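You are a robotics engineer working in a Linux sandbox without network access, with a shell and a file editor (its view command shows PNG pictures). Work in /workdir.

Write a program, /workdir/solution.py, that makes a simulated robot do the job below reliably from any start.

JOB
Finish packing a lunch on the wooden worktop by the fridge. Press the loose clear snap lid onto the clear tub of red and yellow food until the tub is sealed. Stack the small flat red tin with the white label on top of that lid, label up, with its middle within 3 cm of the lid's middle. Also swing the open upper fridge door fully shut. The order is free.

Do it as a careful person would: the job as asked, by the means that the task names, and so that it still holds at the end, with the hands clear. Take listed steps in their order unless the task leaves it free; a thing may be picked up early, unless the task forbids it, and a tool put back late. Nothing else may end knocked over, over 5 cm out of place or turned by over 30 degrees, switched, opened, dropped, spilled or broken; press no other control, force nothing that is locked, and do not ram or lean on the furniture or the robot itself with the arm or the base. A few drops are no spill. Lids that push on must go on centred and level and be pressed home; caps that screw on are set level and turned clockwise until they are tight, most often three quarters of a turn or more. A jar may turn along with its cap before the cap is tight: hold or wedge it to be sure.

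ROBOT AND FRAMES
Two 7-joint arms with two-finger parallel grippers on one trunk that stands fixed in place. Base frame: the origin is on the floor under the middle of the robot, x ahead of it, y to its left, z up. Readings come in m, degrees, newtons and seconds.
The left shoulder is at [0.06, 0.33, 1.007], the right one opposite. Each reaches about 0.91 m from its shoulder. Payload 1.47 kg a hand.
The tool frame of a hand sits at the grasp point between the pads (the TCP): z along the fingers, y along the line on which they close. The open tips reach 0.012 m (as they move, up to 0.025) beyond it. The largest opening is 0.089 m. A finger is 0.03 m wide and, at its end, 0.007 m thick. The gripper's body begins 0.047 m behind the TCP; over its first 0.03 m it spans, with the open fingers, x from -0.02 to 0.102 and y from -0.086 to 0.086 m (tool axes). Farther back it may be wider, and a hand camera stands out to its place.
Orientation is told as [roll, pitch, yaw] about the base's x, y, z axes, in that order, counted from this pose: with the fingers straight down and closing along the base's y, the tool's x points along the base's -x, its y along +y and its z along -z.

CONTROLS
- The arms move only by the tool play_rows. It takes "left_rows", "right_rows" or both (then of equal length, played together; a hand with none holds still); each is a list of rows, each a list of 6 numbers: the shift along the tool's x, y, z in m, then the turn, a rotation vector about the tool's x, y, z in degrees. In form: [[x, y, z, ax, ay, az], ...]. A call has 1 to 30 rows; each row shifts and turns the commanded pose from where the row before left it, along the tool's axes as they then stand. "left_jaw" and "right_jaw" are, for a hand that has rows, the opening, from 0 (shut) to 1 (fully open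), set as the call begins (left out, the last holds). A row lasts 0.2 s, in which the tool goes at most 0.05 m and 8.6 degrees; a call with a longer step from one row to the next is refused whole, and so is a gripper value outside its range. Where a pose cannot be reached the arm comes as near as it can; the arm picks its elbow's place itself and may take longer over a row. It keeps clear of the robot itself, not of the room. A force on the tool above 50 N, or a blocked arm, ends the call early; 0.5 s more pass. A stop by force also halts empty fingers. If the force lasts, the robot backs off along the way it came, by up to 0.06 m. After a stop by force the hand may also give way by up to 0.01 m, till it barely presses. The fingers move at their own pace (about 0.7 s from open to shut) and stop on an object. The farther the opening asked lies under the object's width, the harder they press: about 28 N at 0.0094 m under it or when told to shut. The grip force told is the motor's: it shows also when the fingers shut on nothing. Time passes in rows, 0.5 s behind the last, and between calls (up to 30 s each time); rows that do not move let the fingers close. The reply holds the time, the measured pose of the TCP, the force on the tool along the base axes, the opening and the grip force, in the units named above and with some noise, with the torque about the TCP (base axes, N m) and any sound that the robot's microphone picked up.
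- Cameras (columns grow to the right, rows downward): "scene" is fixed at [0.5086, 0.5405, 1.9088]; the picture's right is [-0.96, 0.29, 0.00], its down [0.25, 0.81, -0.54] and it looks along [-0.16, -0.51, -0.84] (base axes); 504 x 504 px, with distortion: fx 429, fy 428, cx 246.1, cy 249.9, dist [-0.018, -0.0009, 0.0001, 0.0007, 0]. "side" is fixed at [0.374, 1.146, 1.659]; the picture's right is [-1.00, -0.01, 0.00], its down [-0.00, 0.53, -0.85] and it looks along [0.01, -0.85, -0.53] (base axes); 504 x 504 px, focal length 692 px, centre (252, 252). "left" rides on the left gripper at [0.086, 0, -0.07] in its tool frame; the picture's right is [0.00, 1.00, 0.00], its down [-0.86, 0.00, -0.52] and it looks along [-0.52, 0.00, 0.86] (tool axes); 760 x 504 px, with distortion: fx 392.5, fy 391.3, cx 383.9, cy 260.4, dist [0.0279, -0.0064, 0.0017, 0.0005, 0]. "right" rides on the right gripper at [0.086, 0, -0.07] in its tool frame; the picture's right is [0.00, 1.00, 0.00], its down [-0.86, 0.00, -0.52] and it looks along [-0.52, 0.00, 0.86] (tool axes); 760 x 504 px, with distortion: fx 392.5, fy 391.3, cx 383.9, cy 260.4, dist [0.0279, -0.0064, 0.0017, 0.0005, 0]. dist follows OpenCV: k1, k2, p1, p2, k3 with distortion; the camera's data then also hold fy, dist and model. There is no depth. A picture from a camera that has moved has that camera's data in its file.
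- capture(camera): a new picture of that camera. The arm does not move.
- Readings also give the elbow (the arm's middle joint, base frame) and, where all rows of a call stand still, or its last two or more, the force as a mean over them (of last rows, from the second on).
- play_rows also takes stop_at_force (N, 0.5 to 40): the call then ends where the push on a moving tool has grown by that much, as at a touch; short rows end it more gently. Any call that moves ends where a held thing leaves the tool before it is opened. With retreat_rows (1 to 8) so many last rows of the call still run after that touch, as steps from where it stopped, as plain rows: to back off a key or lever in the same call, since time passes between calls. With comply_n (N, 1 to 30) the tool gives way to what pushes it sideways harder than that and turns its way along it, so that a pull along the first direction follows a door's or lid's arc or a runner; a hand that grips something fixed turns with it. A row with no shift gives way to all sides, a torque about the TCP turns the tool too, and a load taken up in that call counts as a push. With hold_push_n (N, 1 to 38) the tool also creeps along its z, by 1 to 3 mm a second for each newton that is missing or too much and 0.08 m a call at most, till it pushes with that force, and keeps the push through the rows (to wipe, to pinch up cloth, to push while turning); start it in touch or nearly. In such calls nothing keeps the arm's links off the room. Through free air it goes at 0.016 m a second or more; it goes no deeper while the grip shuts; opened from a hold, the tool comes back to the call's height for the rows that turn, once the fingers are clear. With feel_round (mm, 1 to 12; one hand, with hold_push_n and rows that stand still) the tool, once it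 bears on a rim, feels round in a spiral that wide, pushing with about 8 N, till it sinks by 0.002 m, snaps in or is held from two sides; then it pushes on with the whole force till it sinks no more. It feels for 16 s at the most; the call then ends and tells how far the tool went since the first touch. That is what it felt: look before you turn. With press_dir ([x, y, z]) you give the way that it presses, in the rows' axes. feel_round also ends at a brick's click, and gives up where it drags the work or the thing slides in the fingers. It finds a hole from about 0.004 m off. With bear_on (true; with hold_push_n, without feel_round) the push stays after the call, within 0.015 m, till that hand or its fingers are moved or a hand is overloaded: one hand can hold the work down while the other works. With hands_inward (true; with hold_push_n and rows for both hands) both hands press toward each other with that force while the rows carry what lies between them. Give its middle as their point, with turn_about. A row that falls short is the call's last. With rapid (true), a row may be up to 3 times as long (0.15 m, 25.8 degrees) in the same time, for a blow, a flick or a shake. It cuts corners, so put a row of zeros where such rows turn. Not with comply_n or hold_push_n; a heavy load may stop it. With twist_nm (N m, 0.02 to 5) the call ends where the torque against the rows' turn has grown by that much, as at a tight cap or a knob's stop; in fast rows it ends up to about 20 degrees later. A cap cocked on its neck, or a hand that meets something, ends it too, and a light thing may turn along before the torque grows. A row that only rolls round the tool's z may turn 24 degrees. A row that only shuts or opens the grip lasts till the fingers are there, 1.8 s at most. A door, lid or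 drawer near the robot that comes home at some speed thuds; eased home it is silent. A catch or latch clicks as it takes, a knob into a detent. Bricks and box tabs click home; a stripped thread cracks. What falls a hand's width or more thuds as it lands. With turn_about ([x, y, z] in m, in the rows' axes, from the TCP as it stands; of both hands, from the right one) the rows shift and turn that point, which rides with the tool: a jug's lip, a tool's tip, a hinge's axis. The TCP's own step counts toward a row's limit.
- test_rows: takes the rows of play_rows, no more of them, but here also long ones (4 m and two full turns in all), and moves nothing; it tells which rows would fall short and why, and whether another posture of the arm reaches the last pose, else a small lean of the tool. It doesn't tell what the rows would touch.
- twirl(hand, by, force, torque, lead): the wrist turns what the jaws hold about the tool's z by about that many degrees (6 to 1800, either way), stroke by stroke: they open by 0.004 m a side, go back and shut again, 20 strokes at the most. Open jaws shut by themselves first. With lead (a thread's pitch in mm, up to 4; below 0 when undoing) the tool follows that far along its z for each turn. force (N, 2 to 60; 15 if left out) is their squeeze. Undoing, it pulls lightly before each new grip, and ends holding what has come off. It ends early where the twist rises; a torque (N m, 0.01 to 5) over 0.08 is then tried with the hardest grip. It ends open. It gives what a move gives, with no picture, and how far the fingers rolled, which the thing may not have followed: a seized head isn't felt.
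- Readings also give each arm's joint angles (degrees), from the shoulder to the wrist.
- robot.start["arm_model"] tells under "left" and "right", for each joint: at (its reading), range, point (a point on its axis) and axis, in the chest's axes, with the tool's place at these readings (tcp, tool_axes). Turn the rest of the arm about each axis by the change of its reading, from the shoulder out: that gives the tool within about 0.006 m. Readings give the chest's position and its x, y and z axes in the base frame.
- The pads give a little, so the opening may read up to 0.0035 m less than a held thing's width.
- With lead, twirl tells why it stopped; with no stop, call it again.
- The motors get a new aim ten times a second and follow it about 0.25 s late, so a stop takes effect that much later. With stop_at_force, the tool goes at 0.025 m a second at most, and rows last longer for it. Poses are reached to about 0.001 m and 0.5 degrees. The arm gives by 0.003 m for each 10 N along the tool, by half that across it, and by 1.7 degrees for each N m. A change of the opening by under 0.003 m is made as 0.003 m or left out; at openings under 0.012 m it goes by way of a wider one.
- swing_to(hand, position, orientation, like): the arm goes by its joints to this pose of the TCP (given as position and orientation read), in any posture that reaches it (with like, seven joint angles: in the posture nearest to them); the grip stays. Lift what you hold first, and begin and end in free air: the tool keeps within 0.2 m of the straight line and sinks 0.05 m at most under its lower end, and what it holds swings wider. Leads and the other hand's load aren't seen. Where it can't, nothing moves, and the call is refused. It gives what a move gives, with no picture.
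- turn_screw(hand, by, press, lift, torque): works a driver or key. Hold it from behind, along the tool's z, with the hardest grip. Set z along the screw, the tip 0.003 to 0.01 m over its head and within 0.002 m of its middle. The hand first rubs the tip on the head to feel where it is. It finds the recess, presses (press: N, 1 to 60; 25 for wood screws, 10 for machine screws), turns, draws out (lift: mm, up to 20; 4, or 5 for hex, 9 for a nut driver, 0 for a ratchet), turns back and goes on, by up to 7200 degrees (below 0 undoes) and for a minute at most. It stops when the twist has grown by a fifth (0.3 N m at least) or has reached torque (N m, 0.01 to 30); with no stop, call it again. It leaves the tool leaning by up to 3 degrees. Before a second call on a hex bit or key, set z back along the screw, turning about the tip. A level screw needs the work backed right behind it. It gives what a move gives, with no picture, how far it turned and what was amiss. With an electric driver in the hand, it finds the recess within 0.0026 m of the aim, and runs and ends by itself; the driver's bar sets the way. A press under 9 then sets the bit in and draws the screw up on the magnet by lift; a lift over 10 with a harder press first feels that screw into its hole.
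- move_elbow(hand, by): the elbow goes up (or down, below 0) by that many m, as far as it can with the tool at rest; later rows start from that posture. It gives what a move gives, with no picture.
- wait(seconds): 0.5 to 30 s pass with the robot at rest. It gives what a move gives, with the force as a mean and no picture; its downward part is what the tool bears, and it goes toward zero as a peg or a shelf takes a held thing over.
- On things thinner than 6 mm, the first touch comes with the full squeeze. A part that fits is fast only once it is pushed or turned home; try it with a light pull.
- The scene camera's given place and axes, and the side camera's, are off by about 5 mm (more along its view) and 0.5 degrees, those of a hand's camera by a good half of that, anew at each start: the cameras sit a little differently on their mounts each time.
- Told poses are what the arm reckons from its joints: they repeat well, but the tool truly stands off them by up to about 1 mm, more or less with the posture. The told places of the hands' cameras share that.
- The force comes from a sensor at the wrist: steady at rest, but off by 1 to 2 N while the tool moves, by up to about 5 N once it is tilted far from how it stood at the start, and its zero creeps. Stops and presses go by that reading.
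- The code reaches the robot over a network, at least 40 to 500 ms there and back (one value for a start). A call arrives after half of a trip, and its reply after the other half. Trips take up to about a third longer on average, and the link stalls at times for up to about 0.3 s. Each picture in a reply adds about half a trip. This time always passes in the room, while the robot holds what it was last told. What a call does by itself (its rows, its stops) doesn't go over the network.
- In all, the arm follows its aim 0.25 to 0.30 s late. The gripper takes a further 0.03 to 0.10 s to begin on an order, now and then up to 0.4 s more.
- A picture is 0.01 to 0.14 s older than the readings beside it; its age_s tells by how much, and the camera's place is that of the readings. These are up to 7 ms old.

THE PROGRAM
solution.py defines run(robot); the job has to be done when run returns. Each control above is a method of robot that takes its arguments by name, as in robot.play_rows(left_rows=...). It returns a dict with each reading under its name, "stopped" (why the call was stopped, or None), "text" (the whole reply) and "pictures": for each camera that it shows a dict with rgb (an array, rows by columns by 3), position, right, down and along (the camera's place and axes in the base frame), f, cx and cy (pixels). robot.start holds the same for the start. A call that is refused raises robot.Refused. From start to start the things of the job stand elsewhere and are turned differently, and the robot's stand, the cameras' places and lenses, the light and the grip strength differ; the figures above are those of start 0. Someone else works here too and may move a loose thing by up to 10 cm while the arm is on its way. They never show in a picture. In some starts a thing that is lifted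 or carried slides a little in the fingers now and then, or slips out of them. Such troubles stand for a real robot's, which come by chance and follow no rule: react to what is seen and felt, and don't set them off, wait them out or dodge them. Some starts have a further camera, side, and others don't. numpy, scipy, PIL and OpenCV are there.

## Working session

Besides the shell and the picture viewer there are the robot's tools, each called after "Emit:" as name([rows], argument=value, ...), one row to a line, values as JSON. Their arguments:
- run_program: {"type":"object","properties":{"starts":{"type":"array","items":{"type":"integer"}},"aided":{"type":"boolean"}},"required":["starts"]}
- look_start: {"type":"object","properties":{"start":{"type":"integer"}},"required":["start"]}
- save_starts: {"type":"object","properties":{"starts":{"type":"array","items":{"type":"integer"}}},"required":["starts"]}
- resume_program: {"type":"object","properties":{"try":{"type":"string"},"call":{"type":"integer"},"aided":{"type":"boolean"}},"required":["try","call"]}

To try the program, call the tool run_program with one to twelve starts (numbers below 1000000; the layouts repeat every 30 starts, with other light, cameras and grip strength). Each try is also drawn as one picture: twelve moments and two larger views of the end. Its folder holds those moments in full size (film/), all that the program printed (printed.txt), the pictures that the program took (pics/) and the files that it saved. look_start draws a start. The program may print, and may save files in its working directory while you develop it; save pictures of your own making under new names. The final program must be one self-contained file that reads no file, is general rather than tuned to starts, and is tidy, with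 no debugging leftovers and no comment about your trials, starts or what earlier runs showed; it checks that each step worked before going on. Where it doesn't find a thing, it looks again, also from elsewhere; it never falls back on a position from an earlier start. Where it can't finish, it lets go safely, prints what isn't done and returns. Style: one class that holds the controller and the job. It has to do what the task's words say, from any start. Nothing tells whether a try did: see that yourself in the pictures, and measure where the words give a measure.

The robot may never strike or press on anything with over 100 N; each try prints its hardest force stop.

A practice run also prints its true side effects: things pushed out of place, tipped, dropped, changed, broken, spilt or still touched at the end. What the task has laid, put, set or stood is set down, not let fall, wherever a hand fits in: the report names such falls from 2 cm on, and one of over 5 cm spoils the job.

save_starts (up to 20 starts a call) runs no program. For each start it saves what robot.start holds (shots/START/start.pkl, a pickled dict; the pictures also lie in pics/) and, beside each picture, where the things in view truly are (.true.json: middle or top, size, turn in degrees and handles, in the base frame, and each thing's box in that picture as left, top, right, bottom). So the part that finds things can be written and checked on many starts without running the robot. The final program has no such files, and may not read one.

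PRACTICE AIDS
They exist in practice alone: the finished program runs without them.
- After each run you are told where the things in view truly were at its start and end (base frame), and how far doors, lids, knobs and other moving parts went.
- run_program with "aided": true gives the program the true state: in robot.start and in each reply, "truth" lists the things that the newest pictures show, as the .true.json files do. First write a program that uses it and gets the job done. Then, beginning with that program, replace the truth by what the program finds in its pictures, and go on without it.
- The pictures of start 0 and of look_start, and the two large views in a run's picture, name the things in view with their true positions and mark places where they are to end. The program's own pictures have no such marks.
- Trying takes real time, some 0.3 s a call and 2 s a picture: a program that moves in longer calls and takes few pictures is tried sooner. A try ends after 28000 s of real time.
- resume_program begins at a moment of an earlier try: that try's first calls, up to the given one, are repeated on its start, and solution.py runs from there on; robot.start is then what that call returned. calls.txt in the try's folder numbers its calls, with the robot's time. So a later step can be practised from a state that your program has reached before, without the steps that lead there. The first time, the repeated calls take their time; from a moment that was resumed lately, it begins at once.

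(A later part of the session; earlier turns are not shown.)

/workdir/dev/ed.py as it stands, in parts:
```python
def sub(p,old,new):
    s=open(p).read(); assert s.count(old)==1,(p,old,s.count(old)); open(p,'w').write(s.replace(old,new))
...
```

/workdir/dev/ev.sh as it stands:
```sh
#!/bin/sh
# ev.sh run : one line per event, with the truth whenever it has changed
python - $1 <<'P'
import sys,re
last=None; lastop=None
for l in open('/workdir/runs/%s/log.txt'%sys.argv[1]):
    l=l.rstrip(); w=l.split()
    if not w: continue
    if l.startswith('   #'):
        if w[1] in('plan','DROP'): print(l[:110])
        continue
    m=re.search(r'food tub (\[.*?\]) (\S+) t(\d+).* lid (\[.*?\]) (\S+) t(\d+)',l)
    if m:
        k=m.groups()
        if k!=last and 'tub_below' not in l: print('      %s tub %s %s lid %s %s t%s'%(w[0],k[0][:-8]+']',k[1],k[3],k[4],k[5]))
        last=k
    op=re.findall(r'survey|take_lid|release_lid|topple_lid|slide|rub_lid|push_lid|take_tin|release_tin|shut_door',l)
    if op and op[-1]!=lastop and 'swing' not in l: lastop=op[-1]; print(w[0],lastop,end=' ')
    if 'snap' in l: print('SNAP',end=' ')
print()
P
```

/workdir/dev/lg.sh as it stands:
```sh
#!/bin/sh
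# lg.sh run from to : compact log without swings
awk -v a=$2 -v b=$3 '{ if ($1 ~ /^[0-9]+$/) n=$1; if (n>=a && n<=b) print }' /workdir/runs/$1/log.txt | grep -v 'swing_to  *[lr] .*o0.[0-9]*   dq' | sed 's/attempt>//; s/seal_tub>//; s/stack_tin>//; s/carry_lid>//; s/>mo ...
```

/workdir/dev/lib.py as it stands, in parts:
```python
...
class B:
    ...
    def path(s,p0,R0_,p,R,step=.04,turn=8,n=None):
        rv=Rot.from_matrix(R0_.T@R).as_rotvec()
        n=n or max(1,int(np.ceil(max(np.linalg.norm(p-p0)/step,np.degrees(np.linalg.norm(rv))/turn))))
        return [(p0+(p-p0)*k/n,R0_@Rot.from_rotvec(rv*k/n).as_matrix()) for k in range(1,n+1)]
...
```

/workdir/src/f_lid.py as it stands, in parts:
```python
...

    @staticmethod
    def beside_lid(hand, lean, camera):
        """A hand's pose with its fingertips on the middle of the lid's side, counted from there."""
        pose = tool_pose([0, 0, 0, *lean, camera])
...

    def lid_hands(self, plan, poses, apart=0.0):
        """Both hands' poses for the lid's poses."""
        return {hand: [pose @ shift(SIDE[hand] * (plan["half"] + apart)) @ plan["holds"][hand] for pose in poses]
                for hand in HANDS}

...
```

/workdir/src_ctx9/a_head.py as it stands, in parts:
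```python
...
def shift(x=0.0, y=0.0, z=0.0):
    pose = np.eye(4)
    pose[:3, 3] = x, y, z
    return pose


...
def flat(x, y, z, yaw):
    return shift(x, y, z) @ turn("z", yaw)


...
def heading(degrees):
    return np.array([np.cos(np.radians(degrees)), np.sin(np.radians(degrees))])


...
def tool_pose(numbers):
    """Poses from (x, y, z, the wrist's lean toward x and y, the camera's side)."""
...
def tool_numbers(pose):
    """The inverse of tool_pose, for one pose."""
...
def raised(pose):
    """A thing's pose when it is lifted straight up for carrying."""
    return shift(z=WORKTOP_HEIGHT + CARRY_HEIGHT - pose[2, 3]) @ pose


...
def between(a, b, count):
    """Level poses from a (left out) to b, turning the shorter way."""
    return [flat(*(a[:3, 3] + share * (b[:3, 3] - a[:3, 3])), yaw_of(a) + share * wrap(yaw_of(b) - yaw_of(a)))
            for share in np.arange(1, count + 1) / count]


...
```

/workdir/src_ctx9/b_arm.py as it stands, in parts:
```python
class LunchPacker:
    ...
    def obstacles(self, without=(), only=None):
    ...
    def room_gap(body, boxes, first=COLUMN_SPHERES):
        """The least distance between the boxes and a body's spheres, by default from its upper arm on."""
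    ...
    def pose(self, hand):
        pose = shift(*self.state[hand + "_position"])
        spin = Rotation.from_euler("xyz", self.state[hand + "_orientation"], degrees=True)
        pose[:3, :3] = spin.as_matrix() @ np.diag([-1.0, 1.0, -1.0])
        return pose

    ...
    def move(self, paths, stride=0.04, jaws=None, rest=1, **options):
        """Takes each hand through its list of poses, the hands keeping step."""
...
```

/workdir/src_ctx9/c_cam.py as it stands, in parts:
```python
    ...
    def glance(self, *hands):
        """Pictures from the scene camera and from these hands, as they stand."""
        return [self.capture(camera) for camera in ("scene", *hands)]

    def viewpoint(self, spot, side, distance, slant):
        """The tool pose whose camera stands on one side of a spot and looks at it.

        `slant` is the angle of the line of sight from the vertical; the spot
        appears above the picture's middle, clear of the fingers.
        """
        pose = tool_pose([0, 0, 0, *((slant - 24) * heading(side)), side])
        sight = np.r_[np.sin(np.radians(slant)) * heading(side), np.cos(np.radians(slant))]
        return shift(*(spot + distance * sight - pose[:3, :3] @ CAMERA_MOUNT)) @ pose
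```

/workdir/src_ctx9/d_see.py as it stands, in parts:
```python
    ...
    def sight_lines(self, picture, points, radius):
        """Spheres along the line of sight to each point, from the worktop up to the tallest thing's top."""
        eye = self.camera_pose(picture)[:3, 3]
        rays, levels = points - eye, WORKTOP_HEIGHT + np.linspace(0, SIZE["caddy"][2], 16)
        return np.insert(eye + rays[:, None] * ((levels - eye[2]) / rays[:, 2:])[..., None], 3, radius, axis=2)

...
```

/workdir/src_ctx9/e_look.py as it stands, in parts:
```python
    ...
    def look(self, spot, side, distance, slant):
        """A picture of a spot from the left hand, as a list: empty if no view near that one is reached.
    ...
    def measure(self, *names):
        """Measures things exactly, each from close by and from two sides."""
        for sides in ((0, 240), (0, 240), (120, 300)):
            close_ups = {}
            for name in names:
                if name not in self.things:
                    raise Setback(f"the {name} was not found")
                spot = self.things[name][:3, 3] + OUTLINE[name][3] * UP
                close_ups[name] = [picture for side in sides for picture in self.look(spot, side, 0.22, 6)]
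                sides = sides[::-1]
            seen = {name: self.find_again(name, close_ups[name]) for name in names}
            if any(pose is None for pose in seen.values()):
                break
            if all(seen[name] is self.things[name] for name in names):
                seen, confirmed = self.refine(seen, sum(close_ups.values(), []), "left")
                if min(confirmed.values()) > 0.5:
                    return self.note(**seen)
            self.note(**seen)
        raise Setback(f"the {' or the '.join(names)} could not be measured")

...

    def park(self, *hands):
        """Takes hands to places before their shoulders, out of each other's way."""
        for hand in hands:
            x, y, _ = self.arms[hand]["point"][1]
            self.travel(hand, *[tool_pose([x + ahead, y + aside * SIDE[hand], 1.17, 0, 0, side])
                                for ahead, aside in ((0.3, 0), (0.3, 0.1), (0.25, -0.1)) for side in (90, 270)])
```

Emit:
run_program(starts=[367,368,369,370,371,372,373,374,375,376,377,378], aided=true)

```text
start 367: the program ran to its end; ended at 257 s after 133 calls; force stops 0; side effects: none; picture: runs/065_start367/film.png
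truly, at the start (base frame, m): fridge door middle [0.669, -0.622, 1.262], turned to 35.0 degrees (shut 0.0, open 112.0); food tub middle [0.453, 0.199, 0.927], turned -53.0 degrees; tea tin middle [0.602, 0.094, 0.913], turned -101.0 degrees; lid middle [0.332, 0.332, 0.905], turned 45.0 degrees
truly, at the end (base frame, m): fridge door middle [0.755, -0.471, 1.262], turned to 0.0 degrees (shut 0.0, open 112.0); food tub middle [0.449, 0.2, 0.927], turned -53.0 degrees; tea tin middle [0.45, 0.199, 0.97], turned -101.0 degrees; lid middle [0.449, 0.2, 0.952], turned 127.0 degrees; bin bag roll middle [0.63, 0.36, 0.922], turned 135.0 degrees
truly, parts that move: fridge door turns from 0 (shut) to 112 (open) degrees: 35 at the start, -0 to 35 on the way, 0 at the end

start 368: the program ran to its end; ended at 240 s after 128 calls; force stops 0; side effects: none; picture: runs/065_start368/film.png
truly, at the start (base frame, m): fridge door middle [0.704, -0.657, 1.262], turned to 35.0 degrees (shut 0.0, open 112.0); food tub middle [0.537, 0.201, 0.927], turned 107.0 degrees; tea tin middle [0.617, -0.053, 0.913], turned -7.0 degrees; lid middle [0.368, 0.297, 0.905], turned 45.0 degrees; bin bag roll middle [0.654, 0.271, 0.922], turned 135.0 degrees; caddy lid middle [0.781, 0.13, 0.968], turned 45.0 degrees
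truly, at the end (base frame, m): fridge door middle [0.791, -0.506, 1.262], turned to 0.0 degrees (shut 0.0, open 112.0); food tub middle [0.538, 0.201, 0.927], turned 107.0 degrees; tea tin middle [0.538, 0.2, 0.97], turned -8.0 degrees; lid middle [0.538, 0.201, 0.952], turned 106.0 degrees; bin bag roll middle [0.654, 0.271, 0.922], turned 135.0 degrees
truly, parts that move: fridge door turns from 0 (shut) to 112 (open) degrees: 35 at the start, -0 to 35 on the way, 0 at the end

start 369: the program ran to its end; ended at 301 s after 169 calls; force stops 0; side effects: none; picture: runs/065_start369/film.png
truly, at the start (base frame, m): fridge door middle [0.669, -0.622, 1.262], turned to 35.0 degrees (shut 0.0, open 112.0); food tub middle [0.477, 0.204, 0.927], turned 112.0 degrees; tea tin middle [0.608, 0.008, 0.913], turned 163.0 degrees; lid middle [0.332, 0.332, 0.905], turned 45.0 degrees
truly, at the end (base frame, m): fridge door middle [0.755, -0.471, 1.262], turned to 0.0 degrees (shut 0.0, open 112.0); food tub middle [0.478, 0.204, 0.927], turned 112.0 degrees; tea tin middle [0.48, 0.204, 0.97], turned 173.0 degrees; lid middle [0.478, 0.204, 0.952], turned 112.0 degrees; bin bag roll middle [0.619, 0.308, 0.922], turned 135.0 degrees
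truly, parts that move: fridge door turns from 0 (shut) to 112 (open) degrees: 35 at the start, -0 to 35 on the way, 0 at the end; tea cupboard door turns from 0 (shut) to 88 (open) degrees: 0 at the start, 0 to 0 on the way, 0 at the end; contact grill dial turns from 0 (shut) to 160 (open) degrees: 0 at the start, 0 to 0 on the way, 0 at the end
Setback (stack the tin): the tin slipped out

start 370: the program ran to its end; ended at 348 s after 175 calls; force stops 0; side effects: none; picture: runs/065_start370/film.png
truly, at the start (base frame, m): fridge door middle [0.669, -0.622, 1.262], turned to 35.0 degrees (shut 0.0, open 112.0); food tub middle [0.515, 0.24, 0.927], turned 119.0 degrees; tea tin middle [0.653, 0.112, 0.913], turned -8.0 degrees; lid middle [0.332, 0.332, 0.905], turned 45.0 degrees
truly, at the end (base frame, m): fridge door middle [0.755, -0.471, 1.262], turned to 0.0 degrees (shut 0.0, open 112.0); food tub middle [0.517, 0.241, 0.927], turned 119.0 degrees; tea tin middle [0.518, 0.239, 0.97], turned -9.0 degrees; lid middle [0.517, 0.241, 0.952], turned 119.0 degrees; bin bag roll middle [0.677, 0.366, 0.922], turned 135.0 degrees
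truly, parts that move: fridge door turns from 0 (shut) to 112 (open) degrees: 35 at the start, -0 to 35 on the way, 0 at the end; kettle lid turns from 0 (shut) to 82 (open) degrees: -0 at the start, -0 to -0 on the way, -0 at the end; warming drawer knob turns from 0 (shut) to 80 (open) degrees: -0 at the start, -0 to -0 on the way, -0 at the end; contact grill dial turns from 0 (shut) to 160 (open) degrees: 0 at the start, 0 to 0 on the way, 0 at the end

start 371: the program ran to its end; ended at 345 s after 179 calls; force stops 0; side effects: none; picture: runs/065_start371/film.png
truly, at the start (base frame, m): fridge door middle [0.669, -0.693, 1.262], turned to 35.0 degrees (shut 0.0, open 112.0); food tub middle [0.525, 0.124, 0.927], turned -150.0 degrees; tea tin middle [0.635, -0.068, 0.913], turned 8.0 degrees; lid middle [0.332, 0.262, 0.905], turned 45.0 degrees
truly, at the end (base frame, m): fridge door middle [0.755, -0.542, 1.262], turned to 0.0 degrees (shut 0.0, open 112.0); food tub middle [0.547, 0.049, 0.927], turned -149.0 degrees; tea tin middle [0.547, 0.048, 0.97], turned 8.0 degrees; lid middle [0.547, 0.049, 0.952], turned 31.0 degrees; bin bag roll middle [0.62, 0.3, 0.922], turned 135.0 degrees; minute timer knob middle [0.493, 0.603, 0.889], turned to 0.0 degrees (shut 0.0, open 300.0); utensil unit top drawer middle [0.505, 0.275, 0.767], slid to 0.0 (shut 0.0, open 0.384)
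truly, parts that move: fridge door turns from 0 (shut) to 112 (open) degrees: 35 at the start, -0 to 35 on the way, 0 at the end; utensil unit top drawer slides from 0 (shut) to 384 (open) mm: 0 at the start, 0 to 0 on the way, 0 at the end; minute timer knob turns from 0 (shut) to 300 (open) degrees: 0 at the start, 0 to 0 on the way, 0 at the end

start 372: the program ran to its end; ended at 230 s after 124 calls; force stops 0; side effects: none; picture: runs/065_start372/film.png
truly, at the start (base frame, m): fridge door middle [0.704, -0.657, 1.262], turned to 35.0 degrees (shut 0.0, open 112.0); food tub middle [0.541, 0.23, 0.927], turned 76.0 degrees; tea tin middle [0.689, 0.046, 0.913], turned 99.0 degrees; lid middle [0.368, 0.297, 0.905], turned 45.0 degrees
truly, at the end (base frame, m): fridge door middle [0.791, -0.506, 1.262], turned to 0.0 degrees (shut 0.0, open 112.0); food tub middle [0.542, 0.229, 0.927], turned 76.0 degrees; tea tin middle [0.543, 0.228, 0.97], turned 99.0 degrees; lid middle [0.542, 0.229, 0.952], turned 75.0 degrees; bin bag roll middle [0.711, 0.329, 0.922], turned 135.0 degrees; utensil unit top drawer middle [0.54, 0.311, 0.767], slid to 0.0 (shut 0.0, open 0.384)
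truly, parts that move: fridge door turns from 0 (shut) to 112 (open) degrees: 35 at the start, -0 to 35 on the way, 0 at the end; utensil unit top drawer slides from 0 (shut) to 384 (open) mm: 0 at the start, 0 to 0 on the way, 0 at the end; utensil unit middle drawer slides from 0 (shut) to 384 (open) mm: 0 at the start, 0 to 0 on the way, 0 at the end; contact grill lid turns from 0 (shut) to 98 (open) degrees: -0 at the start, -0 to -0 on the way, -0 at the end

start 373: the program ran to its end; ended at 222 s after 132 calls; force stops 0; side effects: none; picture: runs/065_start373/film.png
truly, at the start (base frame, m): fridge door middle [0.669, -0.622, 1.262], turned to 35.0 degrees (shut 0.0, open 112.0); food tub middle [0.53, 0.133, 0.927], turned 138.0 degrees; tea tin middle [0.694, 0.085, 0.913], turned 37.0 degrees; lid middle [0.332, 0.332, 0.905], turned 45.0 degrees
truly, at the end (base frame, m): fridge door middle [0.755, -0.471, 1.262], turned to 0.0 degrees (shut 0.0, open 112.0); food tub middle [0.535, 0.128, 0.927], turned 138.0 degrees; tea tin middle [0.536, 0.126, 0.97], turned 37.0 degrees; lid middle [0.535, 0.128, 0.952], turned -43.0 degrees; bin bag roll middle [0.67, 0.358, 0.922], turned 135.0 degrees
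truly, parts that move: fridge door turns from 0 (shut) to 112 (open) degrees: 35 at the start, -0 to 35 on the way, 0 at the end; minute timer knob turns from 0 (shut) to 300 (open) degrees: 0 at the start, 0 to 0 on the way, 0 at the end; warming drawer knob turns from 0 (shut) to 80 (open) degrees: 0 at the start, 0 to 0 on the way, 0 at the end

start 374: the program ran to its end; ended at 441 s after 219 calls; force stops 0; side effects: none; picture: runs/065_start374/film.png
truly, at the start (base frame, m): fridge door middle [0.669, -0.693, 1.262], turned to 35.0 degrees (shut 0.0, open 112.0); food tub middle [0.523, 0.163, 0.927], turned -48.0 degrees; tea tin middle [0.634, 0.027, 0.913], turned 102.0 degrees; lid middle [0.332, 0.262, 0.905], turned 45.0 degrees; caddy lid middle [0.762, 0.143, 0.968], turned 45.0 degrees; bin bag roll middle [0.634, 0.285, 0.922], turned 135.0 degrees
truly, at the end (base frame, m): fridge door middle [0.755, -0.542, 1.262], turned to -0.0 degrees (shut 0.0, open 112.0); food tub middle [0.524, 0.162, 0.927], turned -48.0 degrees; tea tin middle [0.526, 0.163, 0.97], turned 100.0 degrees; lid middle [0.524, 0.162, 0.952], turned 131.0 degrees; bin bag roll middle [0.634, 0.285, 0.922], turned 135.0 degrees; minute timer knob middle [0.493, 0.603, 0.889], turned to 0.0 degrees (shut 0.0, open 300.0); utensil unit top drawer middle [0.505, 0.275, 0.767], slid to 0.0 (shut 0.0, open 0.384)
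truly, parts that move: fridge door turns from 0 (shut) to 112 (open) degrees: 35 at the start, -0 to 35 on the way, -0 at the end; utensil unit top drawer slides from 0 (shut) to 384 (open) mm: 0 at the start, 0 to 0 on the way, 0 at the end; tea cupboard door turns from 0 (shut) to 88 (open) degrees: 0 at the start, 0 to 0 on the way, 0 at the end; minute timer knob turns from 0 (shut) to 300 (open) degrees: 0 at the start, 0 to 0 on the way, 0 at the end; contact grill dial turns from 0 (shut) to 160 (open) degrees: 0 at the start, 0 to 0 on the way, 0 at the end; warming drawer knob turns from 0 (shut) to 80 (open) degrees: -0 at the start, -0 to -0 on the way, -0 at the end; grill knob turns from 0 (shut) to 160 (open) degrees: -0 at the start, -0 to -0 on the way, -0 at the end; utensil unit middle drawer slides from 0 (shut) to 384 (open) mm: 0 at the start, 0 to 0 on the way, 0 at the end
Setback (seal the tub): the lid or the tub could not be measured

start 375: the program ran to its end; ended at 246 s after 133 calls; force stops 0; side effects: none; picture: runs/065_start375/film.png
truly, at the start (base frame, m): fridge door middle [0.634, -0.587, 1.262], turned to 35.0 degrees (shut 0.0, open 112.0); food tub middle [0.444, 0.318, 0.927], turned -138.0 degrees; tea tin middle [0.612, 0.112, 0.913], turned -134.0 degrees; lid middle [0.297, 0.368, 0.905], turned 45.0 degrees; caddy lid middle [0.692, 0.284, 0.968], turned 45.0 degrees; bin bag roll middle [0.564, 0.426, 0.922], turned 135.0 degrees; tea bag caddy middle [0.692, 0.284, 0.931], turned 45.0 degrees
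truly, at the end (base frame, m): fridge door middle [0.72, -0.436, 1.262], turned to 0.0 degrees (shut 0.0, open 112.0); food tub middle [0.445, 0.316, 0.927], turned -136.0 degrees; tea tin middle [0.445, 0.316, 0.97], turned -134.0 degrees; lid middle [0.445, 0.316, 0.952], turned 43.0 degrees; bin bag roll middle [0.564, 0.426, 0.922], turned 135.0 degrees; caddy lid middle [0.692, 0.284, 0.968], turned 45.0 degrees; tea bag caddy middle [0.692, 0.284, 0.931], turned 45.0 degrees
truly, parts that move: fridge door turns from 0 (shut) to 112 (open) degrees: 35 at the start, -0 to 35 on the way, 0 at the end; warming drawer knob turns from 0 (shut) to 80 (open) degrees: 0 at the start, 0 to 0 on the way, 0 at the end; contact grill lid turns from 0 (shut) to 98 (open) degrees: -0 at the start, -0 to -0 on the way, -0 at the end; minute timer knob turns from 0 (shut) to 300 (open) degrees: 0 at the start, 0 to 0 on the way, 0 at the end

start 376: the program ran to its end; ended at 352 s after 188 calls; force stops 0; side effects: none; picture: runs/065_start376/film.png
truly, at the start (base frame, m): fridge door middle [0.669, -0.622, 1.262], turned to 35.0 degrees (shut 0.0, open 112.0); food tub middle [0.491, 0.269, 0.927], turned -145.0 degrees; tea tin middle [0.663, 0.156, 0.913], turned 157.0 degrees; lid middle [0.332, 0.332, 0.905], turned 45.0 degrees; caddy lid middle [0.726, 0.25, 0.968], turned 45.0 degrees; bin bag roll middle [0.598, 0.392, 0.922], turned 135.0 degrees; tea bag caddy middle [0.726, 0.25, 0.931], turned 45.0 degrees
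truly, at the end (base frame, m): fridge door middle [0.755, -0.471, 1.262], turned to 0.0 degrees (shut 0.0, open 112.0); food tub middle [0.448, 0.219, 0.927], turned -146.0 degrees; tea tin middle [0.45, 0.22, 0.97], turned 158.0 degrees; lid middle [0.448, 0.219, 0.952], turned 34.0 degrees; bin bag roll middle [0.598, 0.392, 0.922], turned 135.0 degrees; caddy lid middle [0.726, 0.25, 0.968], turned 45.0 degrees; tea bag caddy middle [0.726, 0.25, 0.931], turned 45.0 degrees
truly, parts that move: fridge door turns from 0 (shut) to 112 (open) degrees: 35 at the start, -0 to 35 on the way, 0 at the end; contact grill lid turns from 0 (shut) to 98 (open) degrees: -0 at the start, -0 to -0 on the way, -0 at the end
Setback (seal the tub): the lid slipped out

start 377: the program ran to its end; ended at 225 s after 127 calls; force stops 0; side effects: none; picture: runs/065_start377/film.png
truly, at the start (base frame, m): fridge door middle [0.669, -0.622, 1.262], turned to 35.0 degrees (shut 0.0, open 112.0); food tub middle [0.516, 0.242, 0.927], turned -150.0 degrees; tea tin middle [0.635, 0.024, 0.913], turned 81.0 degrees; lid middle [0.332, 0.332, 0.905], turned 45.0 degrees
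truly, at the end (base frame, m): fridge door middle [0.755, -0.471, 1.262], turned to 0.0 degrees (shut 0.0, open 112.0); food tub middle [0.516, 0.242, 0.927], turned -150.0 degrees; tea tin middle [0.517, 0.241, 0.97], turned 81.0 degrees; lid middle [0.516, 0.242, 0.952], turned 29.0 degrees; bin bag roll middle [0.621, 0.369, 0.922], turned 135.0 degrees; caddy lid middle [0.748, 0.228, 0.968], turned 45.0 degrees
truly, parts that move: fridge door turns from 0 (shut) to 112 (open) degrees: 35 at the start, -0 to 35 on the way, 0 at the end; kettle lid turns from 0 (shut) to 82 (open) degrees: -0 at the start, -0 to -0 on the way, -0 at the end; kettle switch turns from 0 (shut) to 14 (open) degrees: 0 at the start, 0 to 0 on the way, 0 at the end; contact grill lid turns from 0 (shut) to 98 (open) degrees: -0 at the start, -0 to -0 on the way, -0 at the end

start 378: the program ran to its end; ended at 329 s after 198 calls; force stops 0; side effects: none; picture: runs/065_start378/film.png
truly, at the start (base frame, m): fridge door middle [0.669, -0.622, 1.262], turned to 35.0 degrees (shut 0.0, open 112.0); food tub middle [0.525, 0.176, 0.927], turned 16.0 degrees; tea tin middle [0.573, -0.005, 0.913], turned -156.0 degrees; lid middle [0.332, 0.332, 0.905], turned 45.0 degrees; bin bag roll middle [0.615, 0.303, 0.922], turned 135.0 degrees; caddy lid middle [0.742, 0.162, 0.968], turned 45.0 degrees; tea bag caddy middle [0.742, 0.162, 0.931], turned 45.0 degrees
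truly, at the end (base frame, m): fridge door middle [0.755, -0.471, 1.262], turned to 0.0 degrees (shut 0.0, open 112.0); food tub middle [0.483, 0.234, 0.927], turned 17.0 degrees; tea tin middle [0.484, 0.233, 0.97], turned -156.0 degrees; lid middle [0.483, 0.234, 0.952], turned 17.0 degrees; bin bag roll middle [0.615, 0.303, 0.922], turned 135.0 degrees; utensil unit top drawer middle [0.505, 0.346, 0.767], slid to 0.0 (shut 0.0, open 0.384)
truly, parts that move: fridge door turns from 0 (shut) to 112 (open) degrees: 35 at the start, -0 to 35 on the way, 0 at the end; utensil unit top drawer slides from 0 (shut) to 384 (open) mm: 0 at the start, 0 to 0 on the way, 0 at the end; minute timer knob turns from 0 (shut) to 300 (open) degrees: 0 at the start, 0 to 0 on the way, 0 at the end; utensil unit middle drawer slides from 0 (shut) to 384 (open) mm: 0 at the start, 0 to 0 on the way, 0 at the end; warming drawer knob turns from 0 (shut) to 80 (open) degrees: -0 at the start, -0 to -0 on the way, -0 at the end
```

```bash
cd /workdir && for r in 369 370 374 376 378; do echo == $r; dev/ev.sh 065_start$r; grep -c snap runs/065_start$r/log.txt; done; grep -n '#' runs/065_start374/log.txt | cut -c1-170 | head -60
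```

```text
== 369
      1 tub [0.477, 0.204] 112.0 lid [0.332, 0.332, 0.905] 45.0 t0
3 survey 13 shut_door    # plan half 0.09 psi 45>112 [0.4778 0.2044 0.9488] [-0. -0.  0.] [ -3.  -0. -90.]
47 take_lid       64 tub [0.477, 0.204] 112.0 lid [0.477, 0.204, 0.964] 112.0 t1
68 release_lid       76 tub [0.477, 0.204] 112.0 lid [0.477, 0.204, 0.953] 112.0 t0
87 rub_lid 88 push_lid SNAP       97 tub [0.478, 0.204] 112.0 lid [0.478, 0.204, 0.952] 112.0 t0
107 take_tin 114 release_tin 117 survey 138 take_tin 151 release_tin 
1
== 370
      1 tub [0.515, 0.24] 119.0 lid [0.332, 0.332, 0.905] 45.0 t0
3 survey 13 shut_door    # plan half 0.09 psi 45>90 [0.3349 0.3311 0.9   ] [ -0.  -0. 180.] [ -3.  -0. -90.]
49 take_lid 65 release_lid       73 tub [0.515, 0.24] 119.0 lid [0.332, 0.331, 0.905] 89.0 t0
   # plan half 0.09 psi 89>120 [0.5138 0.2398 0.9488] [-0. -0.  0.] [-3. 10. 90.]
91 take_lid       106 tub [0.515, 0.24] 119.0 lid [0.515, 0.24, 0.963] 119.0 t1
110 release_lid       118 tub [0.515, 0.242] 119.0 lid [0.515, 0.242, 0.953] 118.0 t0
129 rub_lid 130 push_lid SNAP       139 tub [0.517, 0.241] 119.0 lid [0.517, 0.241, 0.952] 119.0 t0
149 take_tin 159 release_tin 
1
== 374
      1 tub [0.523, 0.163] -48.0 lid [0.332, 0.262, 0.905] 45.0 t0
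3 survey 13 shut_door    # plan half 0.09 psi 45>132 [0.5232 0.163  0.9488] [-0. -0.  0.] [ -3.  10. -90.]
49 take_lid       68 tub [0.523, 0.163] -48.0 lid [0.523, 0.162, 0.963] 131.0 t1
86 release_lid       93 tub [0.523, 0.163] -48.0 lid [0.333, 0.261, 0.905] 46.0 t0
106 survey    # plan half 0.09 psi 46>132 [0.5231 0.163  0.9488] [-0. -0.  0.] [ -3.  10. -90.]
133 take_lid       152 tub [0.523, 0.163] -48.0 lid [0.523, 0.163, 0.963] 131.0 t1
156 release_lid       163 tub [0.523, 0.162] -48.0 lid [0.522, 0.163, 0.953] 131.0 t0
174 rub_lid 175 push_lid SNAP       183 tub [0.524, 0.162] -48.0 lid [0.524, 0.162, 0.952] 131.0 t0
193 take_tin 203 release_tin 
1
== 376
      1 tub [0.491, 0.269] -145.0 lid [0.332, 0.332, 0.905] 45.0 t0
3 survey 13 shut_door    # plan half 0.09 psi 45>35 [0.492  0.2691 0.9488] [-0. -0.  0.] [-3. -0. 90.]
47 take_lid       61 tub [0.449, 0.219] -146.0 lid [0.49, 0.269, 0.962] 35.0 t2
71 release_lid 76 survey       79 tub [0.449, 0.219] -146.0 lid [0.327, 0.329, 0.905] 45.0 t0
   # plan half 0.09 psi 45>34 [0.4489 0.219  0.9488] [-0. -0.  0.] [ -3.  -0. -90.]
106 take_lid       120 tub [0.449, 0.219] -146.0 lid [0.448, 0.218, 0.963] 34.0 t1
124 release_lid       131 tub [0.447, 0.22] -146.0 lid [0.446, 0.22, 0.953] 35.0 t0
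141 rub_lid 142 push_lid SNAP       150 tub [0.448, 0.219] -146.0 lid [0.448, 0.219, 0.952] 34.0 t0
160 take_tin 171 release_tin 
1
== 378
      1 tub [0.525, 0.176] 16.0 lid [0.332, 0.332, 0.905] 45.0 t0
3 survey 13 shut_door    # plan half 0.062 psi 135>106 [0.5255 0.1752 0.9488] [-0. -0.  0.] [-3. 10. 90.]
45 take_lid       61 tub [0.479, 0.238] 16.0 lid [0.527, 0.175, 0.963] 17.0 t0
76 release_lid       87 tub [0.483, 0.235] 17.0 lid [0.334, 0.332, 0.905] 44.0 t0
   # plan half 0.09 psi 44>17 [0.483  0.2344 0.9488] [ -0.  -0. 180.] [ -3. -10.  90.]
117 take_lid       131 tub [0.483, 0.235] 17.0 lid [0.482, 0.234, 0.963] 17.0 t0
135 release_lid       144 tub [0.482, 0.235] 17.0 lid [0.482, 0.235, 0.953] 17.0 t0
154 rub_lid 155 push_lid SNAP       162 tub [0.483, 0.234] 17.0 lid [0.483, 0.234, 0.952] 17.0 t0
172 take_tin 182 release_tin 
1
3:   # search worktop [0.524 0.232 0.9  ] 43.0 score 0.33
12:   # search worktop [0.518 0.226 0.9  ] 45.5 score 0.48
13:   # search lid [0.329 0.262 0.9  ] 46.1 score 0.37
14:   # search tub [0.524 0.166 0.9  ] 132.4 score 0.70
15:   # search roll [0.638 0.289 0.9  ] 135.4 score 0.86
16:   # search caddy [0.761 0.142 0.9  ] 132.6 score 0.35
17:   # refine lid [0.3322 0.2608 0.9   ] 45.2 c0.97 tub [0.5233 0.163  0.9   ] 131.8 c1.00 worktop [0.5169 0.2286 0.9   ] 45.3 c0.81
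19:   # search worktop [0.5229 0.2406 0.9   ] 44.2 score 0.52
20:   # refine lid [0.3324 0.2608 0.9   ] 45.1 c0.99 tub [0.5233 0.1631 0.9   ] 131.8 c1.00 worktop [0.5167 0.2285 0.9   ] 45.3 c0.82
21:   # search tin [0.636 0.028 0.9  ] 101.0 score 0.69
22:   # search tin [0.2612 0.1898 0.9094] 0.0 score -0.00
25:   # see_door 35.0
42:   # see_door None
53:   # search lid [0.3322 0.2608 0.9   ] 46.1 score 0.50
54:   # search tub [0.5233 0.166  0.9   ] 130.1 score 0.78
55:   # refine lid [0.3328 0.2611 0.9   ] 45.1 c0.84 tub [0.5232 0.163  0.9   ] 131.6 c1.00
56:   # plan half 0.09 psi 45>132 [0.5232 0.163  0.9488] [-0. -0.  0.] [ -3.  10. -90.]
66:   # search lid [0.3328 0.2611 0.9   ] 46.1 score 0.69
89:   # refine tub [0.5835 0.0898 0.9   ] 130.7 c0.13
122:   # search lid [0.3335 0.2618 0.9   ] 46.1 score 0.52
123:   # search tub [0.5235 0.1678 0.9   ] 130.1 score 0.29
133:   # search worktop [0.5169 0.2286 0.9   ] 45.5 score 0.55
134:   # search lid [0.3339 0.2616 0.9   ] 46.1 score 0.44
135:   # search tub [0.5229 0.1656 0.9   ] 132.4 score 0.79
136:   # search roll [0.6369 0.2886 0.9   ] 135.4 score 0.88
137:   # search caddy [0.7569 0.1416 0.9   ] 44.2 score 0.50
138:   # search lid [0.6129 0.2376 0.9488] 134.2 score 0.16
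139:   # search lid [0.6009 0.2646 0.9244] 136.3 score 0.08
140:   # search lid [0.6068 0.2856 0.9143] 48.8 score 0.07
141:   # search lid [0.5948 0.2458 0.9193] 137.2 score 0.06
142:   # search lid [0.6309 0.2587 0.9168] -144.8 score 0.10
143:   # search lid [0.603  0.2667 0.9156] -53.3 score 0.11
144:   # search lid [0.6038 0.2646 0.9162] -50.7 score 0.18
145:   # search lid [0.603  0.2625 0.9156] -44.9 score 0.17
146:   # search lid [0.6099 0.2587 0.9143] -41.2 score 0.16
147:   # search lid [0.6176 0.2606 0.9125] -36.4 score 0.09
148:   # search lid [0.6228 0.2586 0.9207] 144.3 score 0.06
149:   # search lid [0.5873 0.251  0.939 ] 135.1 score 0.11
150:   # search lid [0.6039 0.2728 0.9268] 121.6 score 0.08
151:   # search lid [0.5988 0.2625 0.9305] -56.2 score 0.15
152:   # search lid [0.6064 0.2496 0.9329] -54.6 score 0.18
153:   # search lid [0.614  0.2437 0.9281] -46.8 score 0.17
154:   # search lid [0.6039 0.2564 0.9268] -39.2 score 0.16
155:   # search lid [0.6185 0.2512 0.9207] -31.3 score 0.10
156:   # search lid [0.6349 0.3036 0.9194] 162.4 score 0.10
157:   # search lid [0.5999 0.2381 0.9582] 138.5 score 0.06
158:   # search lid [0.6009 0.2767 0.9353] 115.3 score 0.02
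159:   # search lid [0.579  0.2907 0.9194] -65.1 score 0.09
160:   # search lid [0.6033 0.2466 0.9458] -55.9 score 0.16
161:   # search lid [0.6148 0.2403 0.9388] -46.6 score 0.14
162:   # search lid [0.6009 0.2549 0.937 ] -35.9 score 0.13
163:   # search lid [0.6159 0.2453 0.9265] -24.6 score 0.07
164:   # refine lid [0.3327 0.2606 0.9   ] 45.6 c0.95 tub [0.523 0.163 0.9  ] 131.6 c1.00 worktop [0.5167 0.2284 0.9   ] 45.1 c0.85
166:   # search worktop [0.5167 0.2284 0.9   ] 44.2 score 0.51
167:   # refine lid [0.3328 0.2606 0.9   ] 45.5 c0.99 tub [0.523 0.163 0.9  ] 131.6 c1.00 worktop [0.5167 0.2283 0.9   ] 45.1 c0.88
168:   # search tin [ 0.5709 -0.0124  0.9   ] 98.8 score 0.69
169:   # search tin [0.2617 0.1896 0.9094] 0.0 score -0.00
181:   # search lid [0.3327 0.2606 0.9   ] 46.1 score 0.44
182:   # search tub [0.523 0.166 0.9  ] 130.1 score 0.78
183:   # refine lid [0.3329 0.2602 0.9   ] 46.0 c0.76 tub [0.5231 0.163  0.9   ] 131.7 c0.99
```

```bash
cd /workdir && dev/lg.sh 065_start376 48 75 230; dev/lg.sh 065_start369 105 121 200
```

```text
48 t95 put_lid_on>take_lid>feel_way {'stop_at_force': 5} l [0.4119,0.4113,0.9249] F[-0.1,-0.5,0.1] o0.0448 r [0.2592,0.2581,0.9266] F[-0.3,0.1,0.8] o0.0000   
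49 t96 put_lid_on>take_lid  l [0.4085,0.4073,0.9253] F[0.1,-0.5,0.2] o0.0448 r [0.261,0.2615,0.9269] F[-0.6,-0.2,0.4] o0.0000   
50 t99 put_lid_on>take_lid play_rows {'hold_push_n': 11.0} l [0.4079,0.4074,0.9278] F[6.5,7.6,0.0] o0.0448 r [0.2611,0.2639,0.9271] F[-7.6,-9.4,3.0] o0.0000   
51 t100 put_lid_on>take_lid wait  l [0.4079,0.4074,0.9279] F[6.4,7.8,0.0] o0.0448 r [0.2612,0.264,0.9271] F[-7.7,-9.4,3.3] o0.0000   
52 t102 put_lid_on>bring_lid_over>move_lid  l [0.4075,0.4069,0.9701] F[6.4,7.3,0.0] o0.0448 r [0.2608,0.2634,0.9676] F[-7.1,-7.4,0.2] o0.0000   
53 t104 put_lid_on>bring_lid_over>move_lid  l [0.4073,0.4073,1.0121] F[6.8,5.8,0.1] o0.0448 r [0.2609,0.2642,1.0126] F[-7.1,-6.5,0.0] o0.0000   
54 t106 put_lid_on>bring_lid_over>move_lid  l [0.4424,0.3923,1.0133] F[7.9,7.4,0.1] o0.0448 r [0.2913,0.2541,1.0117] F[-8.8,-7.5,0.3] o0.0000   
55 t108 put_lid_on>bring_lid_over>move_lid  l [0.476,0.3768,1.0121] F[7.2,6.1,0.1] o0.0448 r [0.3198,0.2442,1.0128] F[-7.9,-6.8,0.7] o0.0000   
56 t110 put_lid_on>bring_lid_over>move_lid  l [0.5106,0.3609,1.0126] F[8.6,6.8,0.1] o0.0448 r [0.3502,0.2339,1.0119] F[-8.5,-7.6,0.4] o0.0000   
57 t112 put_lid_on>bring_lid_over>move_lid  l [0.5441,0.345,1.0122] F[8.7,6.6,0.0] o0.0448 r [0.3794,0.2236,1.0123] F[-8.9,-7.1,0.5] o0.0000   
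58 t114 put_lid_on>bring_lid_over>move_lid  l [0.5777,0.3286,1.0126] F[7.2,4.9,0.0] o0.0448 r [0.4089,0.2137,1.0127] F[-7.7,-5.0,0.4] o0.0000   
59 t116 put_lid_on>bring_lid_over>move_lid  l [0.5782,0.3293,0.9989] F[6.8,4.3,0.1] o0.0448 r [0.4097,0.214,0.9982] F[-7.0,-4.3,0.4] o0.0000   
60 t117 put_lid_on>bring_lid_over>move_lid  l [0.5779,0.3291,0.9852] F[5.6,3.5,0.1] o0.0448 r [0.4091,0.2139,0.9847] F[-5.9,-4.1,0.4] o0.0000   
61 put_lid_on>glance scene tub [0.449,0.219,0.927] -146.0 t0 tin [0.663,0.156,0.913] 157.0 t0 lid [0.49,0.269,0.962] 35.0 t2 [0.954,0.969]
62 put_lid_on>glance left tub [0.449,0.219,0.927] -146.0 t0 tin [0.663,0.156,0.913] 157.0 t0 lid [0.49,0.269,0.962] 35.0 t2 [0.954,0.969]
63 put_lid_on>glance right tub [0.449,0.219,0.927] -146.0 t0 tin [0.663,0.156,0.913] 157.0 t0 lid [0.49,0.269,0.962] 35.0 t2 [0.954,0.969]
   # refine tub [0.439  0.2271 0.9   ] 34.1 c0.44
64 t120 put_lid_on>divert_lid>bring_lid_over>move_lid  l [0.5783,0.3301,0.9998] F[6.8,4.7,0.2] o0.0448 r [0.41,0.2147,0.9982] F[-7.0,-5.5,0.3] o0.0000   
65 t121 put_lid_on>divert_lid>bring_lid_over>move_lid  l [0.5775,0.3296,1.0129] F[8.4,6.0,0.1] o0.0448 r [0.409,0.2146,1.0123] F[-8.7,-6.5,0.3] o0.0000   
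66 t123 put_lid_on>divert_lid>bring_lid_over>move_lid  l [0.5445,0.3444,1.0144] F[9.0,7.1,0.1] o0.0448 r [0.3803,0.2238,1.0111] F[-9.3,-7.6,0.2] o0.0000   
67 t125 put_lid_on>divert_lid>bring_lid_over>move_lid  l [0.5104,0.3604,1.0123] F[8.3,6.6,0.1] o0.0448 r [0.3498,0.2344,1.0121] F[-8.4,-7.4,0.1] o0.0000   
68 t127 put_lid_on>divert_lid>bring_lid_over>move_lid  l [0.4758,0.3765,1.0136] F[8.5,6.3,0.2] o0.0448 r [0.3207,0.2437,1.0126] F[-8.5,-6.9,0.2] o0.0000   
69 t129 put_lid_on>divert_lid>bring_lid_over>move_lid  l [0.4423,0.3909,1.0132] F[7.0,6.3,0.1] o0.0448 r [0.2917,0.2548,1.0116] F[-7.1,-6.6,0.2] o0.0000   
70 t131 put_lid_on>divert_lid>bring_lid_over>move_lid  l [0.4048,0.4042,1.0117] F[0.2,-0.6,-0.1] o0.0448 r [0.2672,0.2671,1.0137] F[-1.0,-0.1,0.4] o0.0000   
71 t132 put_lid_on>release_lid  l [0.4098,0.4078,1.0113] F[0.0,-0.4,0.2] o0.0448 r [0.2629,0.2632,1.0144] F[-0.3,0.0,0.4] o0.0000   
72 t134 put_lid_on>release_lid  l [0.4091,0.4077,1.0616] F[0.1,-0.5,0.2] o0.0448 r [0.2632,0.2632,1.0641] F[-0.5,-0.2,0.3] o0.0000   
105 measure>look left tub [0.478,0.204,0.927] 112.0 t0 tin [0.608,0.008,0.913] 163.0 t0 lid [0.478,0.204,0.952] 112.0 t0 [0.947,0.957]
   # search lid [0.4772 0.2044 0.9494] 111.1 score 0.69
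   # search tin [0.608 0.008 0.9  ] 163.3 score 0.61
   # refine lid [0.4782 0.2038 0.9494] 112.0 c1.00 tin [0.6073 0.0086 0.9   ] 166.9 c0.81
   # tin plan left 0.046 [ -0.  -0. 180.]
107 t179 take_tin>set_jaw  l [0.5817,-0.0203,1.0503] F[-0.1,-0.1,0.3] o0.0581   
109 take_tin left tub [0.478,0.204,0.927] 112.0 t0 tin [0.608,0.008,0.913] 163.0 t0 lid [0.478,0.204,0.952] 112.0 t0 [0.947,0.957]
   # search tin [0.6073 0.0086 0.9   ] 163.3 score 0.55
110 t185 take_tin><genexpr>>feel_way {'stop_at_force': 5} l [0.6073,0.0086,0.9612] F[-0.1,-0.3,0.2] o0.0581   
111 t188 take_tin><genexpr>>feel_way {'stop_at_force': 5} l [0.6075,0.0085,0.9273] F[0.0,-0.2,0.3] o0.0581   
112 t190 take_tin  l [0.6073,0.0086,0.9272] F[-0.1,-0.2,0.3] o0.0460   
113 t191 carry_tin>bring_tin_over  l [0.6079,0.0083,0.9926] F[0.0,0.0,0.5] o0.0339 STOP 5 (left hand): the held thing left the tool; the commanded pose is now the measured one  
114 t193 release_tin>set_jaw  l [0.6077,0.008,0.9927] F[-0.1,0.0,0.1] o0.0581   
115 t195 release_tin  l [0.6074,0.0083,1.0528] F[-0.2,-0.3,0.0] o0.0581   
117 t198 survey>look>set_jaw  l [0.6075,0.0083,1.0526] F[-0.2,-0.3,0.1] o0.0000   
120 survey>look left tub [0.478,0.204,0.927] 112.0 t0 tin [0.607,0.015,0.913] 173.0 t0 lid [0.478,0.204,0.952] 112.0 t0 [0.947,0.957]
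```

```bash
cd /workdir && cat runs/06*/log.txt runs/05*/log.txt | grep -v '^   #' | grep -v capture | sed -E 's/.*o0\.[0-9]{4} //' | sed -E 's/dq [0-9]+//; s/[0-9]+(\.[0-9]+)?/N/g' | sort | uniq -c | sort -rn | head -30; python -m pyflakes solution.py 2>&1 | head -3; cat src/*.py | awk 'length>120' | wc -l; cat src/*.py | awk '{print length}' | sort -n | tail -3
```

```text
  12731   
    182 stopped in row N (left hand): the force on the tool changed by as much as was asked; the commanded pose now lies on the row's line, as far along as the tool got  
     88  snap 
     72 stopped in row N (right hand): the force on the tool changed by as much as was asked; the commanded pose now lies on the row's line, as far along as the tool got click 
     72 END real N s
     14 stopped in row N (right hand): the force on the tool changed by as much as was asked; the commanded pose now lies on the row's line, as far along as the tool got  
      4 stopped in row N (left hand): the held thing left the tool; the commanded pose is now the measured one  
      2 stopped in row N (right hand): the held thing left the tool; the commanded pose is now the measured one  
      2 N attempt>shut_door>travel>take_route>swing swing_to REFUSED it found no way there; nothing moved
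      1 N attempt>stack_tin>park>travel>take_route>swing swing_to REFUSED it found no way there; nothing moved
python3.13: No module named pyflakes
7
125
126
127
```

```bash
cd /workdir && cat src/*.py > /tmp/all.py && python - <<'E'
import ast,collections
s=open('/tmp/all.py').read(); t=ast.parse(s)
uses=collections.Counter()
for n in ast.walk(t):
    if isinstance(n,ast.Name) and isinstance(n.ctx,ast.Load): uses[n.id]+=1
    if isinstance(n,ast.Attribute) and isinstance(n.ctx,ast.Load): uses[n.attr]+=1
for n in ast.walk(t):
    if isinstance(n,(ast.FunctionDef,ast.ClassDef)) and not uses[n.name]: print('unused def',n.name)
    if isinstance(n,ast.Name) and isinstance(n.ctx,ast.Store) and not uses[n.id] and n.id!='_': print('unused',n.id,n.lineno)
    if isinstance(n,ast.Attribute) and isinstance(n.ctx,ast.Store) and not uses[n.attr]: print('unused attr',n.attr)
    if isinstance(n,ast.alias) and not uses[n.asname or n.name]: print('unused import',n.name)
    if isinstance(n,ast.FunctionDef):
        loads={m.id for m in ast.walk(n) if isinstance(m,ast.Name) and isinstance(m.ctx,ast.Load)}
        stores={m.id for m in ast.walk(n) if isinstance(m,ast.Name) and isinstance(m.ctx,ast.Store)}|{a.arg for a in n.args.args}
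        if stores-loads-{'_'}: print(n.name,'locals',stores-loads-{'_'})
E
grep -n '.\{121,\}' src/*.py
```

```text
unused def __init__
viewpoint locals {'self'}
lid_hands locals {'self'}
src/b_arm.py:102:        lead = np.array([tool_pose(np.r_[tool_numbers(goal)[:5], tool_numbers(now)[5]]) for goal, now in zip(first, tool)])
src/d_see.py:22:            spots = spots[self.room_gap(self.sight_lines(picture, spots, 0.015), self.obstacles(without=("worktop",)), 0) > 0]
src/d_see.py:167:                inverse = [np.linalg.inv(poses[name] @ flat(x, y, 0, yaw)) for name, (x, y, yaw, _) in zip(names, moves)]
src/f_lid.py:20:        carry = [raised(start), start, start, raised(start), *between(raised(start), raised(end), 8), end, end, raised(end)]
src/f_lid.py:89:        """Where the held lid is to go once the tub has been moved: back, to a free place or, if none is in reach, after it."""
src/f_lid.py:251:            self.move({"left": [pose] * 6 + [offset @ pose]}, stride=0.003, hold_push_n=3, press_dir=(-pose[2, :3]).tolist())
src/f_lid.py:279:            lap = [shift(*(radius * heading(30 * k))) @ middle for k, radius in enumerate(np.linspace(inner, outer, 13))]
```

```bash
cd /workdir && python - <<'E'
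import sys; sys.path.insert(0,'dev')
from ed import *
sub('src/b_arm.py','''        lead = np.array([tool_pose(np.r_[tool_numbers(goal)[:5], tool_numbers(now)[5]]) for goal, now in zip(first, tool)])
''','''        lead = tool_pose([np.r_[tool_numbers(goal)[:5], tool_numbers(now)[5]] for goal, now in zip(first, tool)])
''')
sub('src/d_see.py','''            spots = spots[self.room_gap(self.sight_lines(picture, spots, 0.015), self.obstacles(without=("worktop",)), 0) > 0]
''','''            sights = self.sight_lines(picture, spots, 0.015)
            spots = spots[self.room_gap(sights, self.obstacles(without=("worktop",)), 0) > 0]
''')
sub('src/d_see.py','''                inverse = [np.linalg.inv(poses[name] @ flat(x, y, 0, yaw)) for name, (x, y, yaw, _) in zip(names, moves)]
''','''                inverse = [np.linalg.inv(poses[name] @ flat(x, y, 0, yaw))
                           for name, (x, y, yaw, _) in zip(names, moves)]
''')
sub('src/f_lid.py','''        carry = [raised(start), start, start, raised(start), *between(raised(start), raised(end), 8), end, end, raised(end)]
''','''        first, last = raised(start), raised(end)
        carry = [first, start, start, first, *between(first, last, 8), end, end, last]
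''')
sub('src/f_lid.py','''        """Where the held lid is to go once the tub has been moved: back, to a free place or, if none is in reach, after it."""
''','''        """Where the held lid is to go once the tub has been moved: back, to a free place or else after the tub."""
''')
sub('src/f_lid.py','''            self.move({"left": [pose] * 6 + [offset @ pose]}, stride=0.003, hold_push_n=3, press_dir=(-pose[2, :3]).tolist())
''','''            self.move({"left": [pose] * 6 + [offset @ pose]}, stride=0.003,
                      hold_push_n=3, press_dir=(-pose[2, :3]).tolist())
''')
sub('src/f_lid.py','''            lap = [shift(*(radius * heading(30 * k))) @ middle for k, radius in enumerate(np.linspace(inner, outer, 13))]
''','''            lap = [shift(*(radius * heading(30 * k))) @ middle
                   for k, radius in enumerate(np.linspace(inner, outer, 13))]
''')
sub('src/f_lid.py','''    def lid_hands(self, plan, poses, apart=0.0):
''','''    @staticmethod
    def lid_hands(plan, poses, apart=0.0):
''')
sub('src/c_cam.py','''    def viewpoint(self, spot, side, distance, slant):
''','''    @staticmethod
    def viewpoint(spot, side, distance, slant):
''')
sub('src/e_look.py','''                close_ups[name] = [picture for side in sides for picture in self.look(spot, side, 0.22, 6)]
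''','''                pictures = [picture for side in sides for picture in self.look(spot, side, 0.22, 6)]
                close_ups[name] = pictures or self.glance()
''')
E
grep -n '.\{121,\}' src/*.py; head -c 300 src/c_cam.py; tail -c 200 src/b_arm.py; cat src/*.py > /tmp/all.py; python -m py_compile /tmp/all.py; grep -n -B2 -A2 '# -------' /tmp/all.py
```

```text
    # ------------------------------------------------------------- cameras

    def camera_pose(self, picture, mount=None):
        """Where a picture was taken from, with the camera's mount corrected."""
        pose = shift(*picture["position"])
        pose[:3, :3] = np.array([picture["right"],   route = self.find_route(hand, goal)
                if route is None:
                    break
                if self.take_route(hand, route):
                    return True
        return False
226-        self.lid_handled = False
227-
228:    # ------------------------------------------------------------ the arms
229-
230-    def arm_model(self, hand):
--
373-        return self.body_gap(body[..., :np.sum(link <= 2), :], body[..., np.sum(link <= 5):, :])
374-
375:    # -------------------------------------------------------------- moving
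376-
377-    def pose(self, hand):
--
505-                    return True
506-        return False
507:    # ------------------------------------------------------------- cameras
508-
509-    def camera_pose(self, picture, mount=None):
--
576-        return shift(*(spot + distance * sight - pose[:3, :3] @ CAMERA_MOUNT)) @ pose
577-
578:    # -------------------------------------------------------------- seeing
579-
580-    @staticmethod
--
772-        return poses, {name: len(points) / 100 for name, points in confirmed.items()}
773-
774:    # ------------------------------------------------------------- looking
775-
776-    def look(self, spot, side, distance, slant):
--
916-        return was is None or np.linalg.norm(was[:2, 3] - self.things[name][:2, 3]) > 0.006
917-
918:    # ------------------------------------------------------------ the door
919-
920-    def see_door(self, views):
--
975-                                for ahead, aside in ((0.3, 0), (0.3, 0.1), (0.25, -0.1)) for side in (90, 270)])
976-
977:    # ------------------------------------------------------------- the lid
978-
979-    @staticmethod
--
1330-        raise Setback("the lid did not go on")
1331-
1332:    # ------------------------------------------------------------- the tin
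1333-
1334-    @staticmethod
--
1441-            raise Setback("the tin is not in the lid's middle")
1442-
1443:    # ------------------------------------------------------------- the job
1444-
1445-    def attempt(self, task, step, tries):
```

```bash
cd /workdir && python - <<'E'
import sys; sys.path.insert(0,'dev')
from ed import *
s=open('src/e_look.py').read(); i=s.index('\n    def park(self'); park=s[i:]; open('src/e_look.py','w').write(s[:i])
open('src/b_arm.py','a').write(park)
s=open('src/c_cam.py').read(); open('src/c_cam.py','w').write('\n'+s)
E
cat src/*.py > solution.py; python -m py_compile solution.py; grep -n -B3 -A2 '# -------' solution.py | sed -n 14,60p; grep -c truth solution.py; grep -n 'open(\|pickle\|print(' solution.py; wc solution.py; cp solution.py dev/final_v1.py
```

```text
--
512-            self.travel(hand, *[tool_pose([x + ahead, y + aside * SIDE[hand], 1.17, 0, 0, side])
513-                                for ahead, aside in ((0.3, 0), (0.3, 0.1), (0.25, -0.1)) for side in (90, 270)])
514-
515:    # ------------------------------------------------------------- cameras
516-
517-    def camera_pose(self, picture, mount=None):
--
583-        sight = np.r_[np.sin(np.radians(slant)) * heading(side), np.cos(np.radians(slant))]
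584-        return shift(*(spot + distance * sight - pose[:3, :3] @ CAMERA_MOUNT)) @ pose
585-
586:    # -------------------------------------------------------------- seeing
587-
588-    @staticmethod
--
779-            confirmed[names[k]] |= {tuple(point[:2]) for point in points[np.abs(gap) < 0.0012]}
780-        return poses, {name: len(points) / 100 for name, points in confirmed.items()}
781-
782:    # ------------------------------------------------------------- looking
783-
784-    def look(self, spot, side, distance, slant):
--
923-        was, self.doubted[name] = self.doubted.get(name), self.things[name]
924-        return was is None or np.linalg.norm(was[:2, 3] - self.things[name][:2, 3]) > 0.006
925-
926:    # ------------------------------------------------------------ the door
927-
928-    def see_door(self, views):
--
975-        if not home or self.see_door(DOOR_VIEWS[:1]):
976-            raise Setback("the door did not stay shut")
977-
978:    # ------------------------------------------------------------- the lid
979-
980-    @staticmethod
--
1330-            self.carry_lid(plan)
1331-        raise Setback("the lid did not go on")
1332-
1333:    # ------------------------------------------------------------- the tin
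1334-
1335-    @staticmethod
--
1441-        if not self.tin_stacked():
1442-            raise Setback("the tin is not in the lid's middle")
1443-
1444:    # ------------------------------------------------------------- the job
0
1458:                print(f"{'Setback' if left else 'NOT DONE'} ({task}): {trouble}")
1466:            print("NOT DONE (stack the tin): the tub is not sealed")
 1471  8932 77182 solution.py
```

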